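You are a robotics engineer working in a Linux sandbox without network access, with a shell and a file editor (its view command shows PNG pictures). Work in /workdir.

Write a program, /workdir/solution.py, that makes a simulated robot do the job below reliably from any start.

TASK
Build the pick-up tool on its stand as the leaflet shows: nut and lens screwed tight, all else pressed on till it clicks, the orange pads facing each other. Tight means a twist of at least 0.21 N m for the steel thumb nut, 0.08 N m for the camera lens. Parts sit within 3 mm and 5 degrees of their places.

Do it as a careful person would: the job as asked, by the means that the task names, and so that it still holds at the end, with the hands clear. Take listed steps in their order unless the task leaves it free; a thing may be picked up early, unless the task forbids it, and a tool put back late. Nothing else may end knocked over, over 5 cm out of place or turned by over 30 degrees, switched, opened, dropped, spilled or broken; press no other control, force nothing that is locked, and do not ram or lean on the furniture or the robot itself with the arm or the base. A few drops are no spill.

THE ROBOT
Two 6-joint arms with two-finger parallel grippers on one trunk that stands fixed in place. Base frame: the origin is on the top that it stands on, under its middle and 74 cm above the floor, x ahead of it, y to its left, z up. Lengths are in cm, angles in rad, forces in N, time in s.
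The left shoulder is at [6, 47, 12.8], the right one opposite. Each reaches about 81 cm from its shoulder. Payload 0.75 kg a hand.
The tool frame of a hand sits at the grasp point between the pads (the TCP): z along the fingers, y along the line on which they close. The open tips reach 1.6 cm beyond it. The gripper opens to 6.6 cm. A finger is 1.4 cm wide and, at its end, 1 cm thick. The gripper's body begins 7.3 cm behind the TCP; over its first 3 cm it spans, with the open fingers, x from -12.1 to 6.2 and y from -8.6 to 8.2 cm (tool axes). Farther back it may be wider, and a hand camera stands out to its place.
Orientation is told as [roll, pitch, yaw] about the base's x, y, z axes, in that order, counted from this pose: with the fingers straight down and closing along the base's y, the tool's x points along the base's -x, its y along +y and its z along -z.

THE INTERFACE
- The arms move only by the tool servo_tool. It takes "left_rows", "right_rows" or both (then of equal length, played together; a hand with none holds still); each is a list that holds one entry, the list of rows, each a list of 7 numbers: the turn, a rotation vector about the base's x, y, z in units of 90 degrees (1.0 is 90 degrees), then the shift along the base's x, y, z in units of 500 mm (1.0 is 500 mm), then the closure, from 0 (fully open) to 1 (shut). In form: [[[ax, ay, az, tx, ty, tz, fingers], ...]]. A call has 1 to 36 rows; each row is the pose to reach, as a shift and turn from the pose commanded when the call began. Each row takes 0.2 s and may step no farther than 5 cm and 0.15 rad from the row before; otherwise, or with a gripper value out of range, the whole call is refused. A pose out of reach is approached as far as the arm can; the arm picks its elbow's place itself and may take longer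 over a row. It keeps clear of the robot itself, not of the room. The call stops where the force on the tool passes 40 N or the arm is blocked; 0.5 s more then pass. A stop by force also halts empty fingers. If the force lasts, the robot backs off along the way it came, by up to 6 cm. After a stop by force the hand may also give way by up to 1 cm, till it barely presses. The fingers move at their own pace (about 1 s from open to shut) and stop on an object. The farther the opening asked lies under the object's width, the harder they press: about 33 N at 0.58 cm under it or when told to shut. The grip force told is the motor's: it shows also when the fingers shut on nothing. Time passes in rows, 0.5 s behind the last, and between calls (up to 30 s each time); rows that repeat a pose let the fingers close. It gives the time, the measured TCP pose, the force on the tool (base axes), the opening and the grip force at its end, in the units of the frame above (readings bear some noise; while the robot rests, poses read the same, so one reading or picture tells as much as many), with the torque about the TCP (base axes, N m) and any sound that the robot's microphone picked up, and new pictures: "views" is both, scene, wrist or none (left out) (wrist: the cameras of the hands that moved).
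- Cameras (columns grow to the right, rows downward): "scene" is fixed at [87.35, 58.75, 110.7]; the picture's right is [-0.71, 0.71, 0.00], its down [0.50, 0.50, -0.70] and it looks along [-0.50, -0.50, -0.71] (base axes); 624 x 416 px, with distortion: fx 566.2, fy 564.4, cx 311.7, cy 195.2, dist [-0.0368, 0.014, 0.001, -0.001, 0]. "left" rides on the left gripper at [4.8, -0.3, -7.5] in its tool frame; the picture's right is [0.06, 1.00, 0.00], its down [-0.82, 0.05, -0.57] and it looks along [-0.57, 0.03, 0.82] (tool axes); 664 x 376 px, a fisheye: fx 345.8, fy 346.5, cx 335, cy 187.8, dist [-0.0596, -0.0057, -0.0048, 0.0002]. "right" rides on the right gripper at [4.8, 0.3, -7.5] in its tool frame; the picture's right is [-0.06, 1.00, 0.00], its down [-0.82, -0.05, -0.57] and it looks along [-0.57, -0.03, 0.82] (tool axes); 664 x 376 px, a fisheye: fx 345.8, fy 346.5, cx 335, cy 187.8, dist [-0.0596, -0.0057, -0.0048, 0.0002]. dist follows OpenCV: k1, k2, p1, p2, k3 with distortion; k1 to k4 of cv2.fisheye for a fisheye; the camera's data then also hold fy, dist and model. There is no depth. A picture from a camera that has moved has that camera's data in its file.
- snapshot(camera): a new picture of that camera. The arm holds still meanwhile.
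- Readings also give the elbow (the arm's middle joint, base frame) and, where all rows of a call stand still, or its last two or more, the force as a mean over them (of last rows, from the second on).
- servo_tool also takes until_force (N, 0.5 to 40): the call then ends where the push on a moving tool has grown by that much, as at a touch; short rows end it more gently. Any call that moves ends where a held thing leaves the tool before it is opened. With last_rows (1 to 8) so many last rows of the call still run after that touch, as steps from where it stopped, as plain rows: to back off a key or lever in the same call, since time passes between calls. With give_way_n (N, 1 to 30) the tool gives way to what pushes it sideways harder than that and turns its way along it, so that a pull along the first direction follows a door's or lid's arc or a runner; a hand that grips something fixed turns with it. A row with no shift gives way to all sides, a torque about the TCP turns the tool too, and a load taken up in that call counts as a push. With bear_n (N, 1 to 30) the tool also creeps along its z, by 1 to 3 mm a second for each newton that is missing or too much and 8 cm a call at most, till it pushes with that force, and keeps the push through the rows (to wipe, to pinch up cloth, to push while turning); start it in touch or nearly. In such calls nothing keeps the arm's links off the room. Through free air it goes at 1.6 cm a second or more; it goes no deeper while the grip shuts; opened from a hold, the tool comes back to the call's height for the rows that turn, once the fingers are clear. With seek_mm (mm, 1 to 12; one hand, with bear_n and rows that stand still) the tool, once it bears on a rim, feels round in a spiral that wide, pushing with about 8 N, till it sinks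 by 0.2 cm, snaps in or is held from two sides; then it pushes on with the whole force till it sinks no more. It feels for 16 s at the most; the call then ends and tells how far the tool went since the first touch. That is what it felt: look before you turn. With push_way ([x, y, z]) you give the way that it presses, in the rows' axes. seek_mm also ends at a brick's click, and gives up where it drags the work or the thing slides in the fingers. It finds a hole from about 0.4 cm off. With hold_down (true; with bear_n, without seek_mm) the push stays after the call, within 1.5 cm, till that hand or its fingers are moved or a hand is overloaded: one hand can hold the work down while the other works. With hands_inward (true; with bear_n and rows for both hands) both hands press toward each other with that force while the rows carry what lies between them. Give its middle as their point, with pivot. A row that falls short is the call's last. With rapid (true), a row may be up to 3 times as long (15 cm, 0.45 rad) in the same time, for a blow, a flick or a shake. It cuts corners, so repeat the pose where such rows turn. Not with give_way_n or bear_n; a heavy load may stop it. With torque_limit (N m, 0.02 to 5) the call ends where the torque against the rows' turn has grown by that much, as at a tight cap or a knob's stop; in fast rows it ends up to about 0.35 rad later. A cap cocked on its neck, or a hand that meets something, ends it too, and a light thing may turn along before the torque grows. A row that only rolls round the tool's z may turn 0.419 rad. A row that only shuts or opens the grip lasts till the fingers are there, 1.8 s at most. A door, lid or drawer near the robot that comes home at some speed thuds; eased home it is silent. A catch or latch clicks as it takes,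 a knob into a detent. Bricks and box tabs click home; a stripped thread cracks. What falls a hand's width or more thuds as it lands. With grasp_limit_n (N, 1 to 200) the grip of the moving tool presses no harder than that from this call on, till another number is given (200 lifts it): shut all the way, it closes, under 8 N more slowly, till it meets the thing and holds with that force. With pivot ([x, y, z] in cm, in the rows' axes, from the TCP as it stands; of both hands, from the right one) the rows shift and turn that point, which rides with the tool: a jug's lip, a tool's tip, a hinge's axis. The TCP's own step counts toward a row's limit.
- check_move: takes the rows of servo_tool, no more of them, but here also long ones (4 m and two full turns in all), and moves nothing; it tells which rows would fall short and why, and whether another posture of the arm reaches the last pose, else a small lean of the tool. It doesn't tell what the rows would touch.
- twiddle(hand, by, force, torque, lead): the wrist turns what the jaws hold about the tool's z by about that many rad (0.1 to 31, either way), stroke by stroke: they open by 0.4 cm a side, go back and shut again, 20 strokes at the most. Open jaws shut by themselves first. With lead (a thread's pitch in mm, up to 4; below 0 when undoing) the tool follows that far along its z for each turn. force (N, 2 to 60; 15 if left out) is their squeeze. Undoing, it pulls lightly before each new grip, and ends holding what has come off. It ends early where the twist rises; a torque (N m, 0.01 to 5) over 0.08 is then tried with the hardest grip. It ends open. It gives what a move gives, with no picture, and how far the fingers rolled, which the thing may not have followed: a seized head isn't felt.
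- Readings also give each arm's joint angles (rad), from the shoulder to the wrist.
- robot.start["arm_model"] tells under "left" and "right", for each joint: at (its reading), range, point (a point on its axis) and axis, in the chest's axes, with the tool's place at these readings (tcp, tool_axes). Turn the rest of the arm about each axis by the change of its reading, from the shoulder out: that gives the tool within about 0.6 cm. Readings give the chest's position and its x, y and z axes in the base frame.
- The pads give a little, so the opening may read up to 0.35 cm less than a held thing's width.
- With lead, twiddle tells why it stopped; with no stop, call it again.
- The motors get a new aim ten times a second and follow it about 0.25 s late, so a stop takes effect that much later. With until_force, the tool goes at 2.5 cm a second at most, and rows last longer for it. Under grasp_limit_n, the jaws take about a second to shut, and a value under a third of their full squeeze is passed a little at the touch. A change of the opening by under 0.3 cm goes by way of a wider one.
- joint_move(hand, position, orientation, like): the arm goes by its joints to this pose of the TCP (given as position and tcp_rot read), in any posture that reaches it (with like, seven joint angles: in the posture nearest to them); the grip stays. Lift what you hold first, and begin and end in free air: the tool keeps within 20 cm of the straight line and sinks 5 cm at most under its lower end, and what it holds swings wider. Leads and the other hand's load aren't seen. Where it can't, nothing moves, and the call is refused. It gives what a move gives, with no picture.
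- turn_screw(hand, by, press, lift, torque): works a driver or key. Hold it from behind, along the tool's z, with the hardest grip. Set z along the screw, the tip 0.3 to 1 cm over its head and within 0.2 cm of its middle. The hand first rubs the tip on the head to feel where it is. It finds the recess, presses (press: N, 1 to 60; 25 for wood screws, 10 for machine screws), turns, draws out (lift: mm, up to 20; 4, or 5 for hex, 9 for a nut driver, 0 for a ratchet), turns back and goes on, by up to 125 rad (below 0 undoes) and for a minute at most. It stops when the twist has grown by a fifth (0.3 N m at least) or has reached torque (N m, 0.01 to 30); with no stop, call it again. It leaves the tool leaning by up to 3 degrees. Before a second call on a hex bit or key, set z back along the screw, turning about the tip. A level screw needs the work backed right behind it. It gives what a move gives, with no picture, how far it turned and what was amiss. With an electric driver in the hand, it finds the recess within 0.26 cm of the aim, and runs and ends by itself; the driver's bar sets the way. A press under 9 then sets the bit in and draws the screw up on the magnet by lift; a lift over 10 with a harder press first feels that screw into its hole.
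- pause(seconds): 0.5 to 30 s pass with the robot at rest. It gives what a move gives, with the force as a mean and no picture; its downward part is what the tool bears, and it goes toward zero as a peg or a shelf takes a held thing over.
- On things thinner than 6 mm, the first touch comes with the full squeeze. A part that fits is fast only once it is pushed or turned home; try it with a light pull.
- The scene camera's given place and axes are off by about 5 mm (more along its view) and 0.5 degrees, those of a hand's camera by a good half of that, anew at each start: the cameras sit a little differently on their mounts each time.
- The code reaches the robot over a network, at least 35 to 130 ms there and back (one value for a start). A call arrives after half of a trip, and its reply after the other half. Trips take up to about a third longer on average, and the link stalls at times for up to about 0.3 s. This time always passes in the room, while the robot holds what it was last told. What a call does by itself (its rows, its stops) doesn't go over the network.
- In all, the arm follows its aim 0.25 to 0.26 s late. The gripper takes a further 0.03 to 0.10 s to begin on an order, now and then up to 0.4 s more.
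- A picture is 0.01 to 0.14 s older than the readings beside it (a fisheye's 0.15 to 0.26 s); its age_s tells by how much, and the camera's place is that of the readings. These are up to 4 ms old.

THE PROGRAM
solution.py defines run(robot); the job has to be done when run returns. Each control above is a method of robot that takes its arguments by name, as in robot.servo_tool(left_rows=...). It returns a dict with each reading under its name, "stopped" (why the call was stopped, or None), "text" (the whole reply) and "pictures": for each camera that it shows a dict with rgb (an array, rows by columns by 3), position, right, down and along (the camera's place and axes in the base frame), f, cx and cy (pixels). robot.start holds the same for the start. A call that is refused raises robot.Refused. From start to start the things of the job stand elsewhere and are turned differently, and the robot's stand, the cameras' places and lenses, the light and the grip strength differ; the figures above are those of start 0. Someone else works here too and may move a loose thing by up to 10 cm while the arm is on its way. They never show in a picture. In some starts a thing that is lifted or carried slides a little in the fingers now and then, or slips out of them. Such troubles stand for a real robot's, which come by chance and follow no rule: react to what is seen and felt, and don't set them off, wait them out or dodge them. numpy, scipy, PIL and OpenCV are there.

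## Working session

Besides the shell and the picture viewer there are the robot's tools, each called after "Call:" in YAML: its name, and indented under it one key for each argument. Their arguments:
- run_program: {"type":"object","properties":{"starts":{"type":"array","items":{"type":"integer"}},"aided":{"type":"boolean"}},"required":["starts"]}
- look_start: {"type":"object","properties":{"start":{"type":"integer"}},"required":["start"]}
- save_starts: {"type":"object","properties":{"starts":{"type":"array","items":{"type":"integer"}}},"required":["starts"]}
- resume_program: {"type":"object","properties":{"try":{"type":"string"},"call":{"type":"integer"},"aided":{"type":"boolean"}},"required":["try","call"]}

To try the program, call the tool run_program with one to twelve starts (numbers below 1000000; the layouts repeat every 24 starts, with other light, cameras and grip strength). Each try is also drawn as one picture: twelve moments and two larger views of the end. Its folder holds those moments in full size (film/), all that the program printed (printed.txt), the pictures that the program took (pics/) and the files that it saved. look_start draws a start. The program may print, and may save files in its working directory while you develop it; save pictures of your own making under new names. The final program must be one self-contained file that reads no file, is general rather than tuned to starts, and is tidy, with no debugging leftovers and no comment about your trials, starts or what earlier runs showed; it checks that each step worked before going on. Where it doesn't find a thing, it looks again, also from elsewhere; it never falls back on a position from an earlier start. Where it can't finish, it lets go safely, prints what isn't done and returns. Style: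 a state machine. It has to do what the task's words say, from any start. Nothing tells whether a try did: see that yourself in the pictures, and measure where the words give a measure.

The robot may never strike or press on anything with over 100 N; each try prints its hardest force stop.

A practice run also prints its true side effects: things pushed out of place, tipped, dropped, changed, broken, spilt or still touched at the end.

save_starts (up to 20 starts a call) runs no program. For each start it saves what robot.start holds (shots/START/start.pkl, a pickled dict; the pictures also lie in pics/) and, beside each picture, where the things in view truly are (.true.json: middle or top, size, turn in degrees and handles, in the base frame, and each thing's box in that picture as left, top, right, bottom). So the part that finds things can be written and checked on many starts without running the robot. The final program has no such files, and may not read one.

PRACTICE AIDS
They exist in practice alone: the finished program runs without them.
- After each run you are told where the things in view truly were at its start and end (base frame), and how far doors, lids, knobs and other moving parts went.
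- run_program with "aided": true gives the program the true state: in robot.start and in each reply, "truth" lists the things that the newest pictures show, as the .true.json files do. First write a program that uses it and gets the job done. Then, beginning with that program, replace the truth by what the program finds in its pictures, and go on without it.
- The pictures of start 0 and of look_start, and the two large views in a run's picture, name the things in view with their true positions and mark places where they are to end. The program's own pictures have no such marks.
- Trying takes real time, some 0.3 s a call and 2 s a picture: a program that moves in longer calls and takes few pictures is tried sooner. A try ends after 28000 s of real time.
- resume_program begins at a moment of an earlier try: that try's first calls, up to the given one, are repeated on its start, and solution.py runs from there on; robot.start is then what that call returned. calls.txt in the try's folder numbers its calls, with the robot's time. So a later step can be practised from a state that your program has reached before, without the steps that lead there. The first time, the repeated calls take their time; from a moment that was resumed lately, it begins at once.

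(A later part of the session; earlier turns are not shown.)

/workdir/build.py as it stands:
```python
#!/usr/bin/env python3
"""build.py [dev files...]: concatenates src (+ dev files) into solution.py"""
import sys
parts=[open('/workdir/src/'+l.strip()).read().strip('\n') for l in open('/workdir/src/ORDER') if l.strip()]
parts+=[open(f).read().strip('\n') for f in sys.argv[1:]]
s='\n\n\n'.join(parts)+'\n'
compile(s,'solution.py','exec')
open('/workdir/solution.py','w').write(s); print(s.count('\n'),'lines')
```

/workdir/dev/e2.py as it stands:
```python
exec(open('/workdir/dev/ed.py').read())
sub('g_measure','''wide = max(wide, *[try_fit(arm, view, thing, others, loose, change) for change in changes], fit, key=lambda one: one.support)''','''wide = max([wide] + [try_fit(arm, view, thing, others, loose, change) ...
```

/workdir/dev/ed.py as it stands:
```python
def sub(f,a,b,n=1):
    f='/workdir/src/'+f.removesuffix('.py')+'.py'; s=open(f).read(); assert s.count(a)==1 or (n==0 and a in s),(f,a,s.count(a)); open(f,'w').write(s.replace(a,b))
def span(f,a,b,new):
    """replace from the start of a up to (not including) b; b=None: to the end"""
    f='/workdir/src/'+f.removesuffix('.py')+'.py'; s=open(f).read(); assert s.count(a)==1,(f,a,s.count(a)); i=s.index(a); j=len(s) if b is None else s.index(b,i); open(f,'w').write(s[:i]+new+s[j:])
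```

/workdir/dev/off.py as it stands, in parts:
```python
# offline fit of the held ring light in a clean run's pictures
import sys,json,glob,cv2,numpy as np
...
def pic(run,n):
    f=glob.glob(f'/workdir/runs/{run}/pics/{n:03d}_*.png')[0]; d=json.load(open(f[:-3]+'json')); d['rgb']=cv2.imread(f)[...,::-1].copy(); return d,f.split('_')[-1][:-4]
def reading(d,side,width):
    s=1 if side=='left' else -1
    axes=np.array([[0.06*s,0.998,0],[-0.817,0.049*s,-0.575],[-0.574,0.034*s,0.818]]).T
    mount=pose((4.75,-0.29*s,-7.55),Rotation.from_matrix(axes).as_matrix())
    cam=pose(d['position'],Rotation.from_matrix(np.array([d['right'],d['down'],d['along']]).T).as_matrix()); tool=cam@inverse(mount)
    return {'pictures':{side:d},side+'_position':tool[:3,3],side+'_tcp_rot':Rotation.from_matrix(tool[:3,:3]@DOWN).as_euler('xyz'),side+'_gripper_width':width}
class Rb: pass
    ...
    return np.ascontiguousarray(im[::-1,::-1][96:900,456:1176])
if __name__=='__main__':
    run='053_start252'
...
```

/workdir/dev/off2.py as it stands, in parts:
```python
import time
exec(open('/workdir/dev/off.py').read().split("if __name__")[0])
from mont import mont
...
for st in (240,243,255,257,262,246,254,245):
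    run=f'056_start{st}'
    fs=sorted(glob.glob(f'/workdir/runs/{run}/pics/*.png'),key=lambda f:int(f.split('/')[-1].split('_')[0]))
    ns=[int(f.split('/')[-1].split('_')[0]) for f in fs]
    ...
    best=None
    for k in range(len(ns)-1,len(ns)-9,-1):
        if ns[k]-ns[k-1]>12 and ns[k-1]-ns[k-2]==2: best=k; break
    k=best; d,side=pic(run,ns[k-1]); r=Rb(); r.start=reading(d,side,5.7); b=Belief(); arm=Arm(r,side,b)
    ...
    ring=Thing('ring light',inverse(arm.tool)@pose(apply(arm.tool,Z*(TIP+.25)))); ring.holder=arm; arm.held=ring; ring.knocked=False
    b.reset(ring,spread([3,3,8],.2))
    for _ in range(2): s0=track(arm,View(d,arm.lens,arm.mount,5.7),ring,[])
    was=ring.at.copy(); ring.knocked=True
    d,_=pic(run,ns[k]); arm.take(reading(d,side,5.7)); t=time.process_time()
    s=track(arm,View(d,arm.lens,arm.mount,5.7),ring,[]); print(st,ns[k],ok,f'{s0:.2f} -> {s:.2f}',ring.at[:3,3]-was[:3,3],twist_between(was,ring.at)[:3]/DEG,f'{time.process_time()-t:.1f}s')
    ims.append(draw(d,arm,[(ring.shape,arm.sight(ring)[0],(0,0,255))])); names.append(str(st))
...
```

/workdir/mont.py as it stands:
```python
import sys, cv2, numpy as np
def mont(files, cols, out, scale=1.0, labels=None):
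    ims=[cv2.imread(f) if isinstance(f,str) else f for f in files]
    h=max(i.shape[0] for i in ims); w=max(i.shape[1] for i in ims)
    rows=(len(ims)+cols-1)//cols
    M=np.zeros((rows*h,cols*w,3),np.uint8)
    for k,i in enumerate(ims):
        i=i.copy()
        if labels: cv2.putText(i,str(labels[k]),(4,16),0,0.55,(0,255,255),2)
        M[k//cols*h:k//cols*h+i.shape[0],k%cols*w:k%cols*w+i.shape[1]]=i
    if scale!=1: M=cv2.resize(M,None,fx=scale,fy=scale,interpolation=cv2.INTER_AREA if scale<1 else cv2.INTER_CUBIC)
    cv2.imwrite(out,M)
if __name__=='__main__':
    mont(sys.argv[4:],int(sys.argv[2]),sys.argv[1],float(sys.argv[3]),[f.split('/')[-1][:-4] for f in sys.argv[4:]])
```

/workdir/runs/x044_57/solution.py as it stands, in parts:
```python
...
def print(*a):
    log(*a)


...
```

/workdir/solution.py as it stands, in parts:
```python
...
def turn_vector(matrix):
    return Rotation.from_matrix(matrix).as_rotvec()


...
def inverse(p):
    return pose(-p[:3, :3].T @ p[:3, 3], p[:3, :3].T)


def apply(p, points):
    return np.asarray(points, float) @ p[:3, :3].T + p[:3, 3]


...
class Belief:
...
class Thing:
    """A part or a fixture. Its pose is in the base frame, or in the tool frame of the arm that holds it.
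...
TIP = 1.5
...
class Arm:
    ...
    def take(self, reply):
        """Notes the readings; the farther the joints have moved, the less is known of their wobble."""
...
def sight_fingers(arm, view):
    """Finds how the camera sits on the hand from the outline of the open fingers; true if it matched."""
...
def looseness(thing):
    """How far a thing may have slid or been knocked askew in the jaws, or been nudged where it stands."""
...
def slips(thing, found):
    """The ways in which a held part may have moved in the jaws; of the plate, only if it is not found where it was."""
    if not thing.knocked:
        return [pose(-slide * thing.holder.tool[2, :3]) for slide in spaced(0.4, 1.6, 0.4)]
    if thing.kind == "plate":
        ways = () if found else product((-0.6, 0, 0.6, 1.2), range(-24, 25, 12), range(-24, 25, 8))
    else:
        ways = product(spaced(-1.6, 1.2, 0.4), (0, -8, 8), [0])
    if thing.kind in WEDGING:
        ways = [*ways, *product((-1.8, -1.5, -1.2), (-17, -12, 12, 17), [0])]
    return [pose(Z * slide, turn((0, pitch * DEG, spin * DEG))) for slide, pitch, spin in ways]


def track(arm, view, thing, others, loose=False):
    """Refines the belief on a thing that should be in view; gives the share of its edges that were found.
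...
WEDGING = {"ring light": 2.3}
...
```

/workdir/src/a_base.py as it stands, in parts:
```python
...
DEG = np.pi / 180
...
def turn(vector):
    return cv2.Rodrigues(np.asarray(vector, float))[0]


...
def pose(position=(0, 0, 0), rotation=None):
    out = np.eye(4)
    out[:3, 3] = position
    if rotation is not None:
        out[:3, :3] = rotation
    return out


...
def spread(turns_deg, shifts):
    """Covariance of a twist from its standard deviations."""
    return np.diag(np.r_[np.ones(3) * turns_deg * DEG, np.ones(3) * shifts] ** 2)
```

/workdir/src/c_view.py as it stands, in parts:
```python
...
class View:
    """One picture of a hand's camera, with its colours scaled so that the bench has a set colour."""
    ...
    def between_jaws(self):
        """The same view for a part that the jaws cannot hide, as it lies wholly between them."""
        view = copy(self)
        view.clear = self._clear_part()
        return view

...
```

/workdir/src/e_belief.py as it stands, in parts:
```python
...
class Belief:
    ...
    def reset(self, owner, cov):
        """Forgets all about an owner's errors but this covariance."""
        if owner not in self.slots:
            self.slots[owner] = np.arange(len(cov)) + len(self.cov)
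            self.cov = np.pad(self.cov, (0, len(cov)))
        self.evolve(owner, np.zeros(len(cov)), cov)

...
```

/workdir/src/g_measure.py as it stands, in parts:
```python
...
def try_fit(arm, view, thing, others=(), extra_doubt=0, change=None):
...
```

View /workdir/v/m.png

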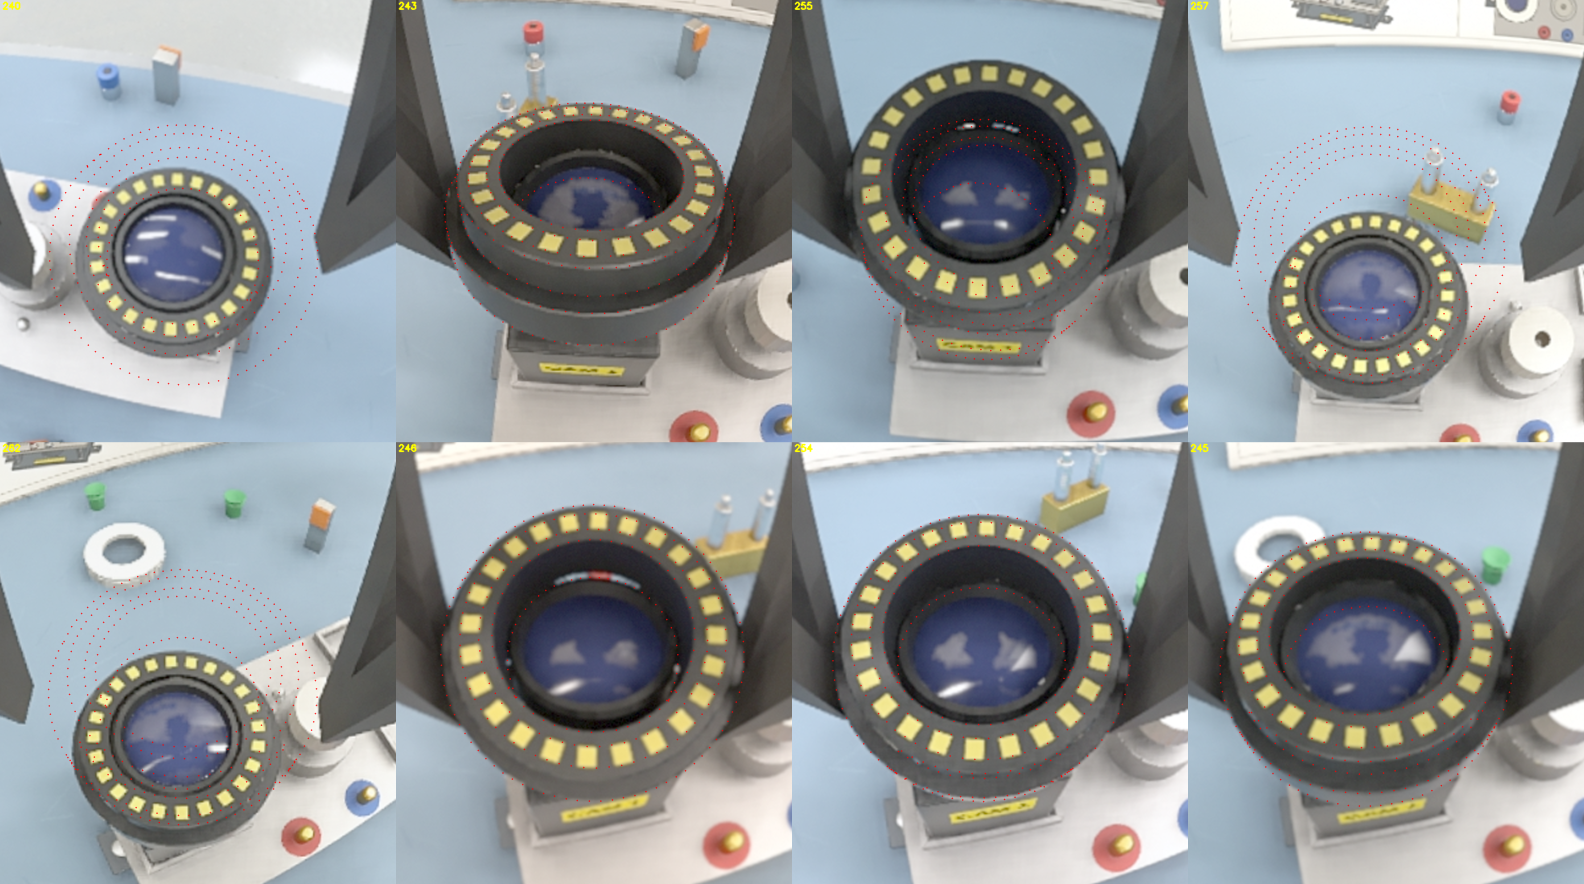

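```bash
cd /workdir && python3 - <<'EOF'
s=open('dev/off2.py').read()
s=s.replace("for k in range(len(ns)-1,len(ns)-9,-1):","for k in range(len(ns)-9,len(ns)):").replace("if ns[k]-ns[k-1]>12 and ns[k-1]-ns[k-2]==2: best=k; break","if ns[k]-ns[k-1]>12 and ns[k-1]-ns[k-2]==2 and ns[k-2]-ns[k-3]<9 and (best is None or k<len(ns)-1 and ns[k-3]-ns[k-4]>3): best=k")
s=s.replace("""    b.reset(ring,spread([3,3,8],.2))
""","""    b.reset(ring,spread([3,3,8],.2)); v=View(d,arm.lens,arm.mount,5.7).between_jaws()
    f=max((try_fit(arm,v,ring,[],0,pose((x,0,z),turn(Y*p*DEG))) for x in(-.2,0,.2) for z in(-.3,0,.3) for p in(-5,0,5)),key=lambda f:f.support); ring.at=arm.mount@f.seen_at
""")
open('dev/off2.py','w').write(s)
EOF
python3 dev/off2.py; for s in 240 257 262; do ls runs/056_start$s/pics/*.png | xargs -n1 basename | sort -n | tail -12 | tr '\n' ' '; echo; done
```

```text
240 529 False 0.19 -> 0.14 [0. 0. 0.] [0. 0. 0.] 1.2s
243 526 True 0.56 -> 0.54 [ 0.28 -0.   -1.42] [-1.62 15.53  0.  ] 1.1s
255 583 True 0.53 -> 0.11 [0. 0. 0.] [0. 0. 0.] 1.5s
257 458 True 0.53 -> 0.15 [0. 0. 0.] [0. 0. 0.] 1.5s
262 468 True 0.55 -> 0.56 [ 0.24  0.01 -1.45] [ 7.12 13.72 -0.  ] 1.4s
246 478 True 0.48 -> 0.53 [-0.35  0.   -1.41] [ -3.51 -16.74  -0.  ] 0.9s
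254 529 True 0.51 -> 0.53 [-0.29  0.01 -1.32] [ -4.35 -13.06   0.  ] 1.3s
245 596 True 0.50 -> 0.48 [-0.1   0.01 -0.94] [-0.4  -0.87 -0.  ] 1.3s
389_right.png 464_right.png 467_right.png 471_right.png 477_right.png 480_right.png 498_right.png 501_right.png 503_right.png 529_right.png 531_right.png 544_right.png 
403_left.png 408_left.png 412_left.png 427_left.png 431_left.png 435_left.png 439_left.png 441_left.png 458_left.png 461_left.png 463_left.png 479_left.png 
415_left.png 420_left.png 423_left.png 435_left.png 438_left.png 442_left.png 446_left.png 448_left.png 468_left.png 471_left.png 473_left.png 486_left.png 
```

View /workdir/v/m.png

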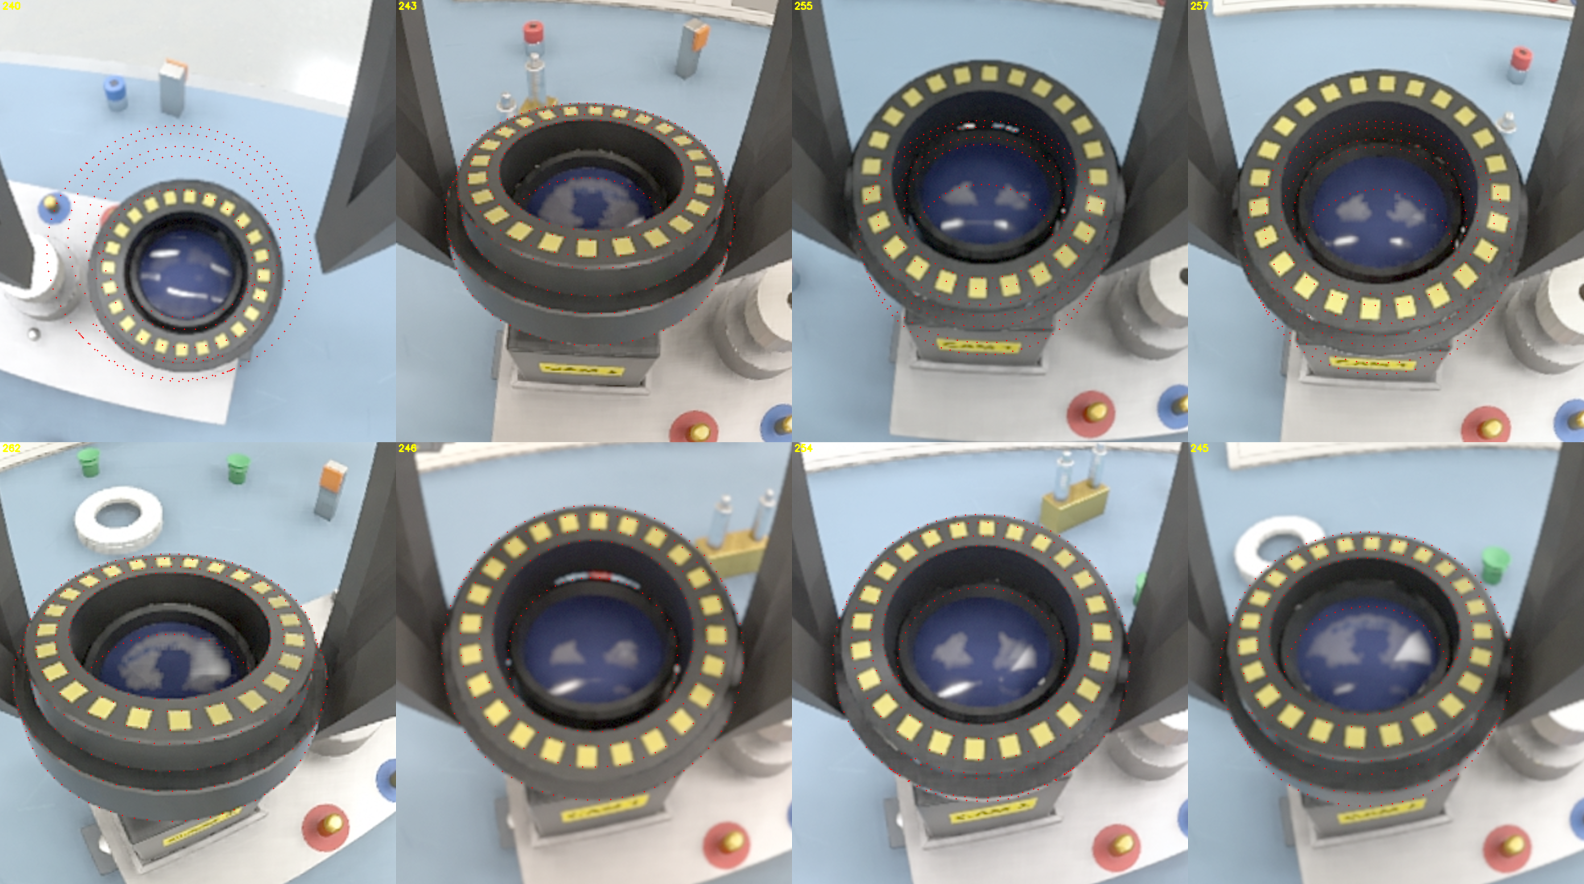

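```bash
cd /workdir && cat > dev/off3.py <<'EOF'
import time
exec(open('/workdir/dev/off.py').read().split("if __name__")[0])
import solution as S
CASES={240:498,243:526,255:583,257:458,262:468,246:478,254:529,245:596}
def prep(st):
    run=f'056_start{st}'
    ns=sorted(int(f.split('/')[-1].split('_')[0]) for f in glob.glob(f'/workdir/runs/{run}/pics/*.png')); k=ns.index(CASES[st])
    d,side=pic(run,ns[k-1]); r=Rb(); r.start=reading(d,side,5.7); b=Belief(); arm=Arm(r,side,b)
    d0,_=pic(run,ns[k-5]); arm.take(reading(d0,side,6.6)); ok=sight_fingers(arm,View(d0,arm.lens,arm.mount,6.6)); arm.take(r.start)
    ring=Thing('ring light',inverse(arm.tool)@pose(apply(arm.tool,Z*(TIP+.25)))); ring.holder=arm; arm.held=ring; ring.knocked=False
    b.reset(ring,spread([3,3,8],.2)); v=View(d,arm.lens,arm.mount,5.7).between_jaws()
    f=max((try_fit(arm,v,ring,[],0,pose((x,0,z),turn(Y*p*DEG))) for x in(-.2,0,.2) for z in(-.3,0,.3) for p in(-5,0,5)),key=lambda f:f.support); ring.at=arm.mount@f.seen_at
    for _ in range(2): s0=track(arm,View(d,arm.lens,arm.mount,5.7),ring,[])
    ring.knocked=True; d,_=pic(run,ns[k]); arm.take(reading(d,side,5.7)); return arm,ring,View(d,arm.lens,arm.mount,5.7),s0
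if sys.argv[1]=='brute':
  for st in (240,255,257,243,262,246):
    arm,ring,v,s0=prep(st); was=ring.at.copy(); v=v.between_jaws(); doubt=looseness(ring)*3; out=[]
    sg=1 if st in(243,262) else -1
    for z in (-1.9,-1.6,-1.3):
      for p in (12*sg,17*sg):
        for x in (-.3,0,.3):
            f=try_fit(arm,v,ring,[],doubt,pose((x,0,z),turn(Y*p*DEG))); out.append((f.support,(x,z,p),arm.mount@f.seen_at))
    s,_,at=max(out,key=lambda o:o[0]); ch=at@inverse(was)
    print(st,f'{s0:.2f} {s:.2f}',ch[:3,3],turn_vector(ch[:3,:3])/DEG,[o[1] for o in out if o[0]>.45])
else:
  for st in CASES:
    arm,ring,v,s0=prep(st); was=ring.at.copy(); t=time.process_time(); s=track(arm,v,ring,[]); ch=ring.at@inverse(was)
    print(st,f'{s0:.2f} {s:.2f}',ch[:3,3],turn_vector(ch[:3,:3])/DEG,f'{time.process_time()-t:.1f}s')
EOF
python3 dev/off3.py brute
```

```text
240 0.58 0.59 [ 0.61 -0.01 -1.42] [ -2.2  -18.12   5.61] [(0.3, -1.3, -12)]
255 0.53 0.53 [ 0.37  0.01 -1.52] [  0.09 -16.77   0.11] [(0.3, -1.6, -12), (0.3, -1.6, -17), (0.3, -1.3, -12), (0.3, -1.3, -17)]
257 0.53 0.52 [ 0.36 -0.   -1.39] [ -0.52 -13.26   9.58] [(0.3, -1.6, -12), (0.3, -1.3, -12), (0.3, -1.3, -17)]
243 0.56 0.54 [-0.17  0.01 -1.38] [ 0.4  15.62  0.1 ] [(0, -1.9, 17), (0, -1.6, 12), (0, -1.6, 17), (-0.3, -1.3, 12), (-0.3, -1.3, 17), (0, -1.3, 17)]
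262 0.55 0.56 [-0.22  0.01 -1.35] [-0.13 15.49  0.21] [(0, -1.6, 17), (-0.3, -1.3, 12), (-0.3, -1.3, 17)]
246 0.48 0.53 [ 0.18  0.01 -1.39] [  0.36 -17.13  -1.63] [(0.3, -1.9, -12), (0.3, -1.6, -12), (0.3, -1.6, -17), (0, -1.3, -12), (0, -1.3, -17), (0.3, -1.3, -17)]
```

```bash
cd /workdir && python3 - <<'EOF'
exec(open('/workdir/dev/ed.py').read())
sub('g_measure','''    if thing.kind in WEDGING:
        ways = [*ways, *product((-1.8, -1.5, -1.2), (-17, -12, 12, 17), [0])]
    return [pose(Z * slide, turn((0, pitch * DEG, spin * DEG))) for slide, pitch, spin in ways]
''','''    cocked = product((-1.7, -1.45, -1.2), (-18, -13, 13, 18)) if thing.kind in WEDGING else ()
    return ([pose(Z * slide, turn((0, pitch * DEG, spin * DEG))) for slide, pitch, spin in ways]
            + [pose(Z * (TIP + slide), turn(Y * pitch * DEG)) @ pose(-Z * TIP) for slide, pitch in cocked])
''')
EOF
python3 build.py && python3 dev/off3.py track; python3 -m pyflakes solution.py 2>&1 | head; grep -n "print(" solution.py; sed -n '/^def slips/,/^def track/p' solution.py
```

```text
2522 lines
240 0.58 0.58 [ 0.6  -0.03 -1.39] [ -1.02 -18.19  -0.24] 1.3s
243 0.56 0.54 [-0.17  0.01 -1.37] [ 0.39 15.62 -0.1 ] 1.0s
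255 0.53 0.52 [ 0.36  0.01 -1.5 ] [ -0.01 -16.82  -0.04] 0.8s
257 0.53 0.53 [ 0.28  0.03 -1.28] [  0.95 -13.37   0.05] 1.1s
262 0.55 0.56 [-0.22  0.01 -1.35] [-0.13 15.5   0.05] 1.4s
246 0.48 0.53 [ 0.13  0.01 -1.34] [  0.42 -17.07  -0.02] 0.8s
254 0.51 0.53 [ 0.19 -0.   -1.25] [ -0.21 -13.71  -0.05] 1.0s
245 0.50 0.48 [-0.07  0.01 -0.94] [ 0.16 -0.94 -0.01] 0.8s
python3.13: No module named pyflakes
594:    def footprint(self):
1139:        self.solids = [(*thing.footprint(), thing) for thing in things]
1514:        for shape, at in (thing.footprint() for thing in things):
2286:                print(f"Trouble: {trouble}.")
2291:            print("Not mounted:", ", ".join(left))
2293:            print("Not all the mounted parts are clicked in.")
2295:            print("The tool is built.")
2328:            print("Not found:", ", ".join(self.cell.missing()))
2444:            print(f"Trouble: the {part.kind} does not sit in its place.")
def slips(thing, found):
    """The ways in which a held part may have moved in the jaws; of the plate, only if it is not found where it was."""
    if not thing.knocked:
        return [pose(-slide * thing.holder.tool[2, :3]) for slide in spaced(0.4, 1.6, 0.4)]
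    if thing.kind == "plate":
        ways = () if found else product((-0.6, 0, 0.6, 1.2), range(-24, 25, 12), range(-24, 25, 8))
    else:
        ways = product(spaced(-1.6, 1.2, 0.4), (0, -8, 8), [0])
    cocked = product((-1.7, -1.45, -1.2), (-18, -13, 13, 18)) if thing.kind in WEDGING else ()
    return ([pose(Z * slide, turn((0, pitch * DEG, spin * DEG))) for slide, pitch, spin in ways]
            + [pose(Z * (TIP + slide), turn(Y * pitch * DEG)) @ pose(-Z * TIP) for slide, pitch in cocked])


def track(arm, view, thing, others, loose=False):
```

```bash
cd /workdir; wc -l solution.py; python3 -c "import ast;ast.parse(open('solution.py').read());print('ok')"; cp solution.py dev/sol_057.py; python3 -m pyflakes solution.py 2>&1 | head
```

```text
2522 solution.py
ok
python3.13: No module named pyflakes
```

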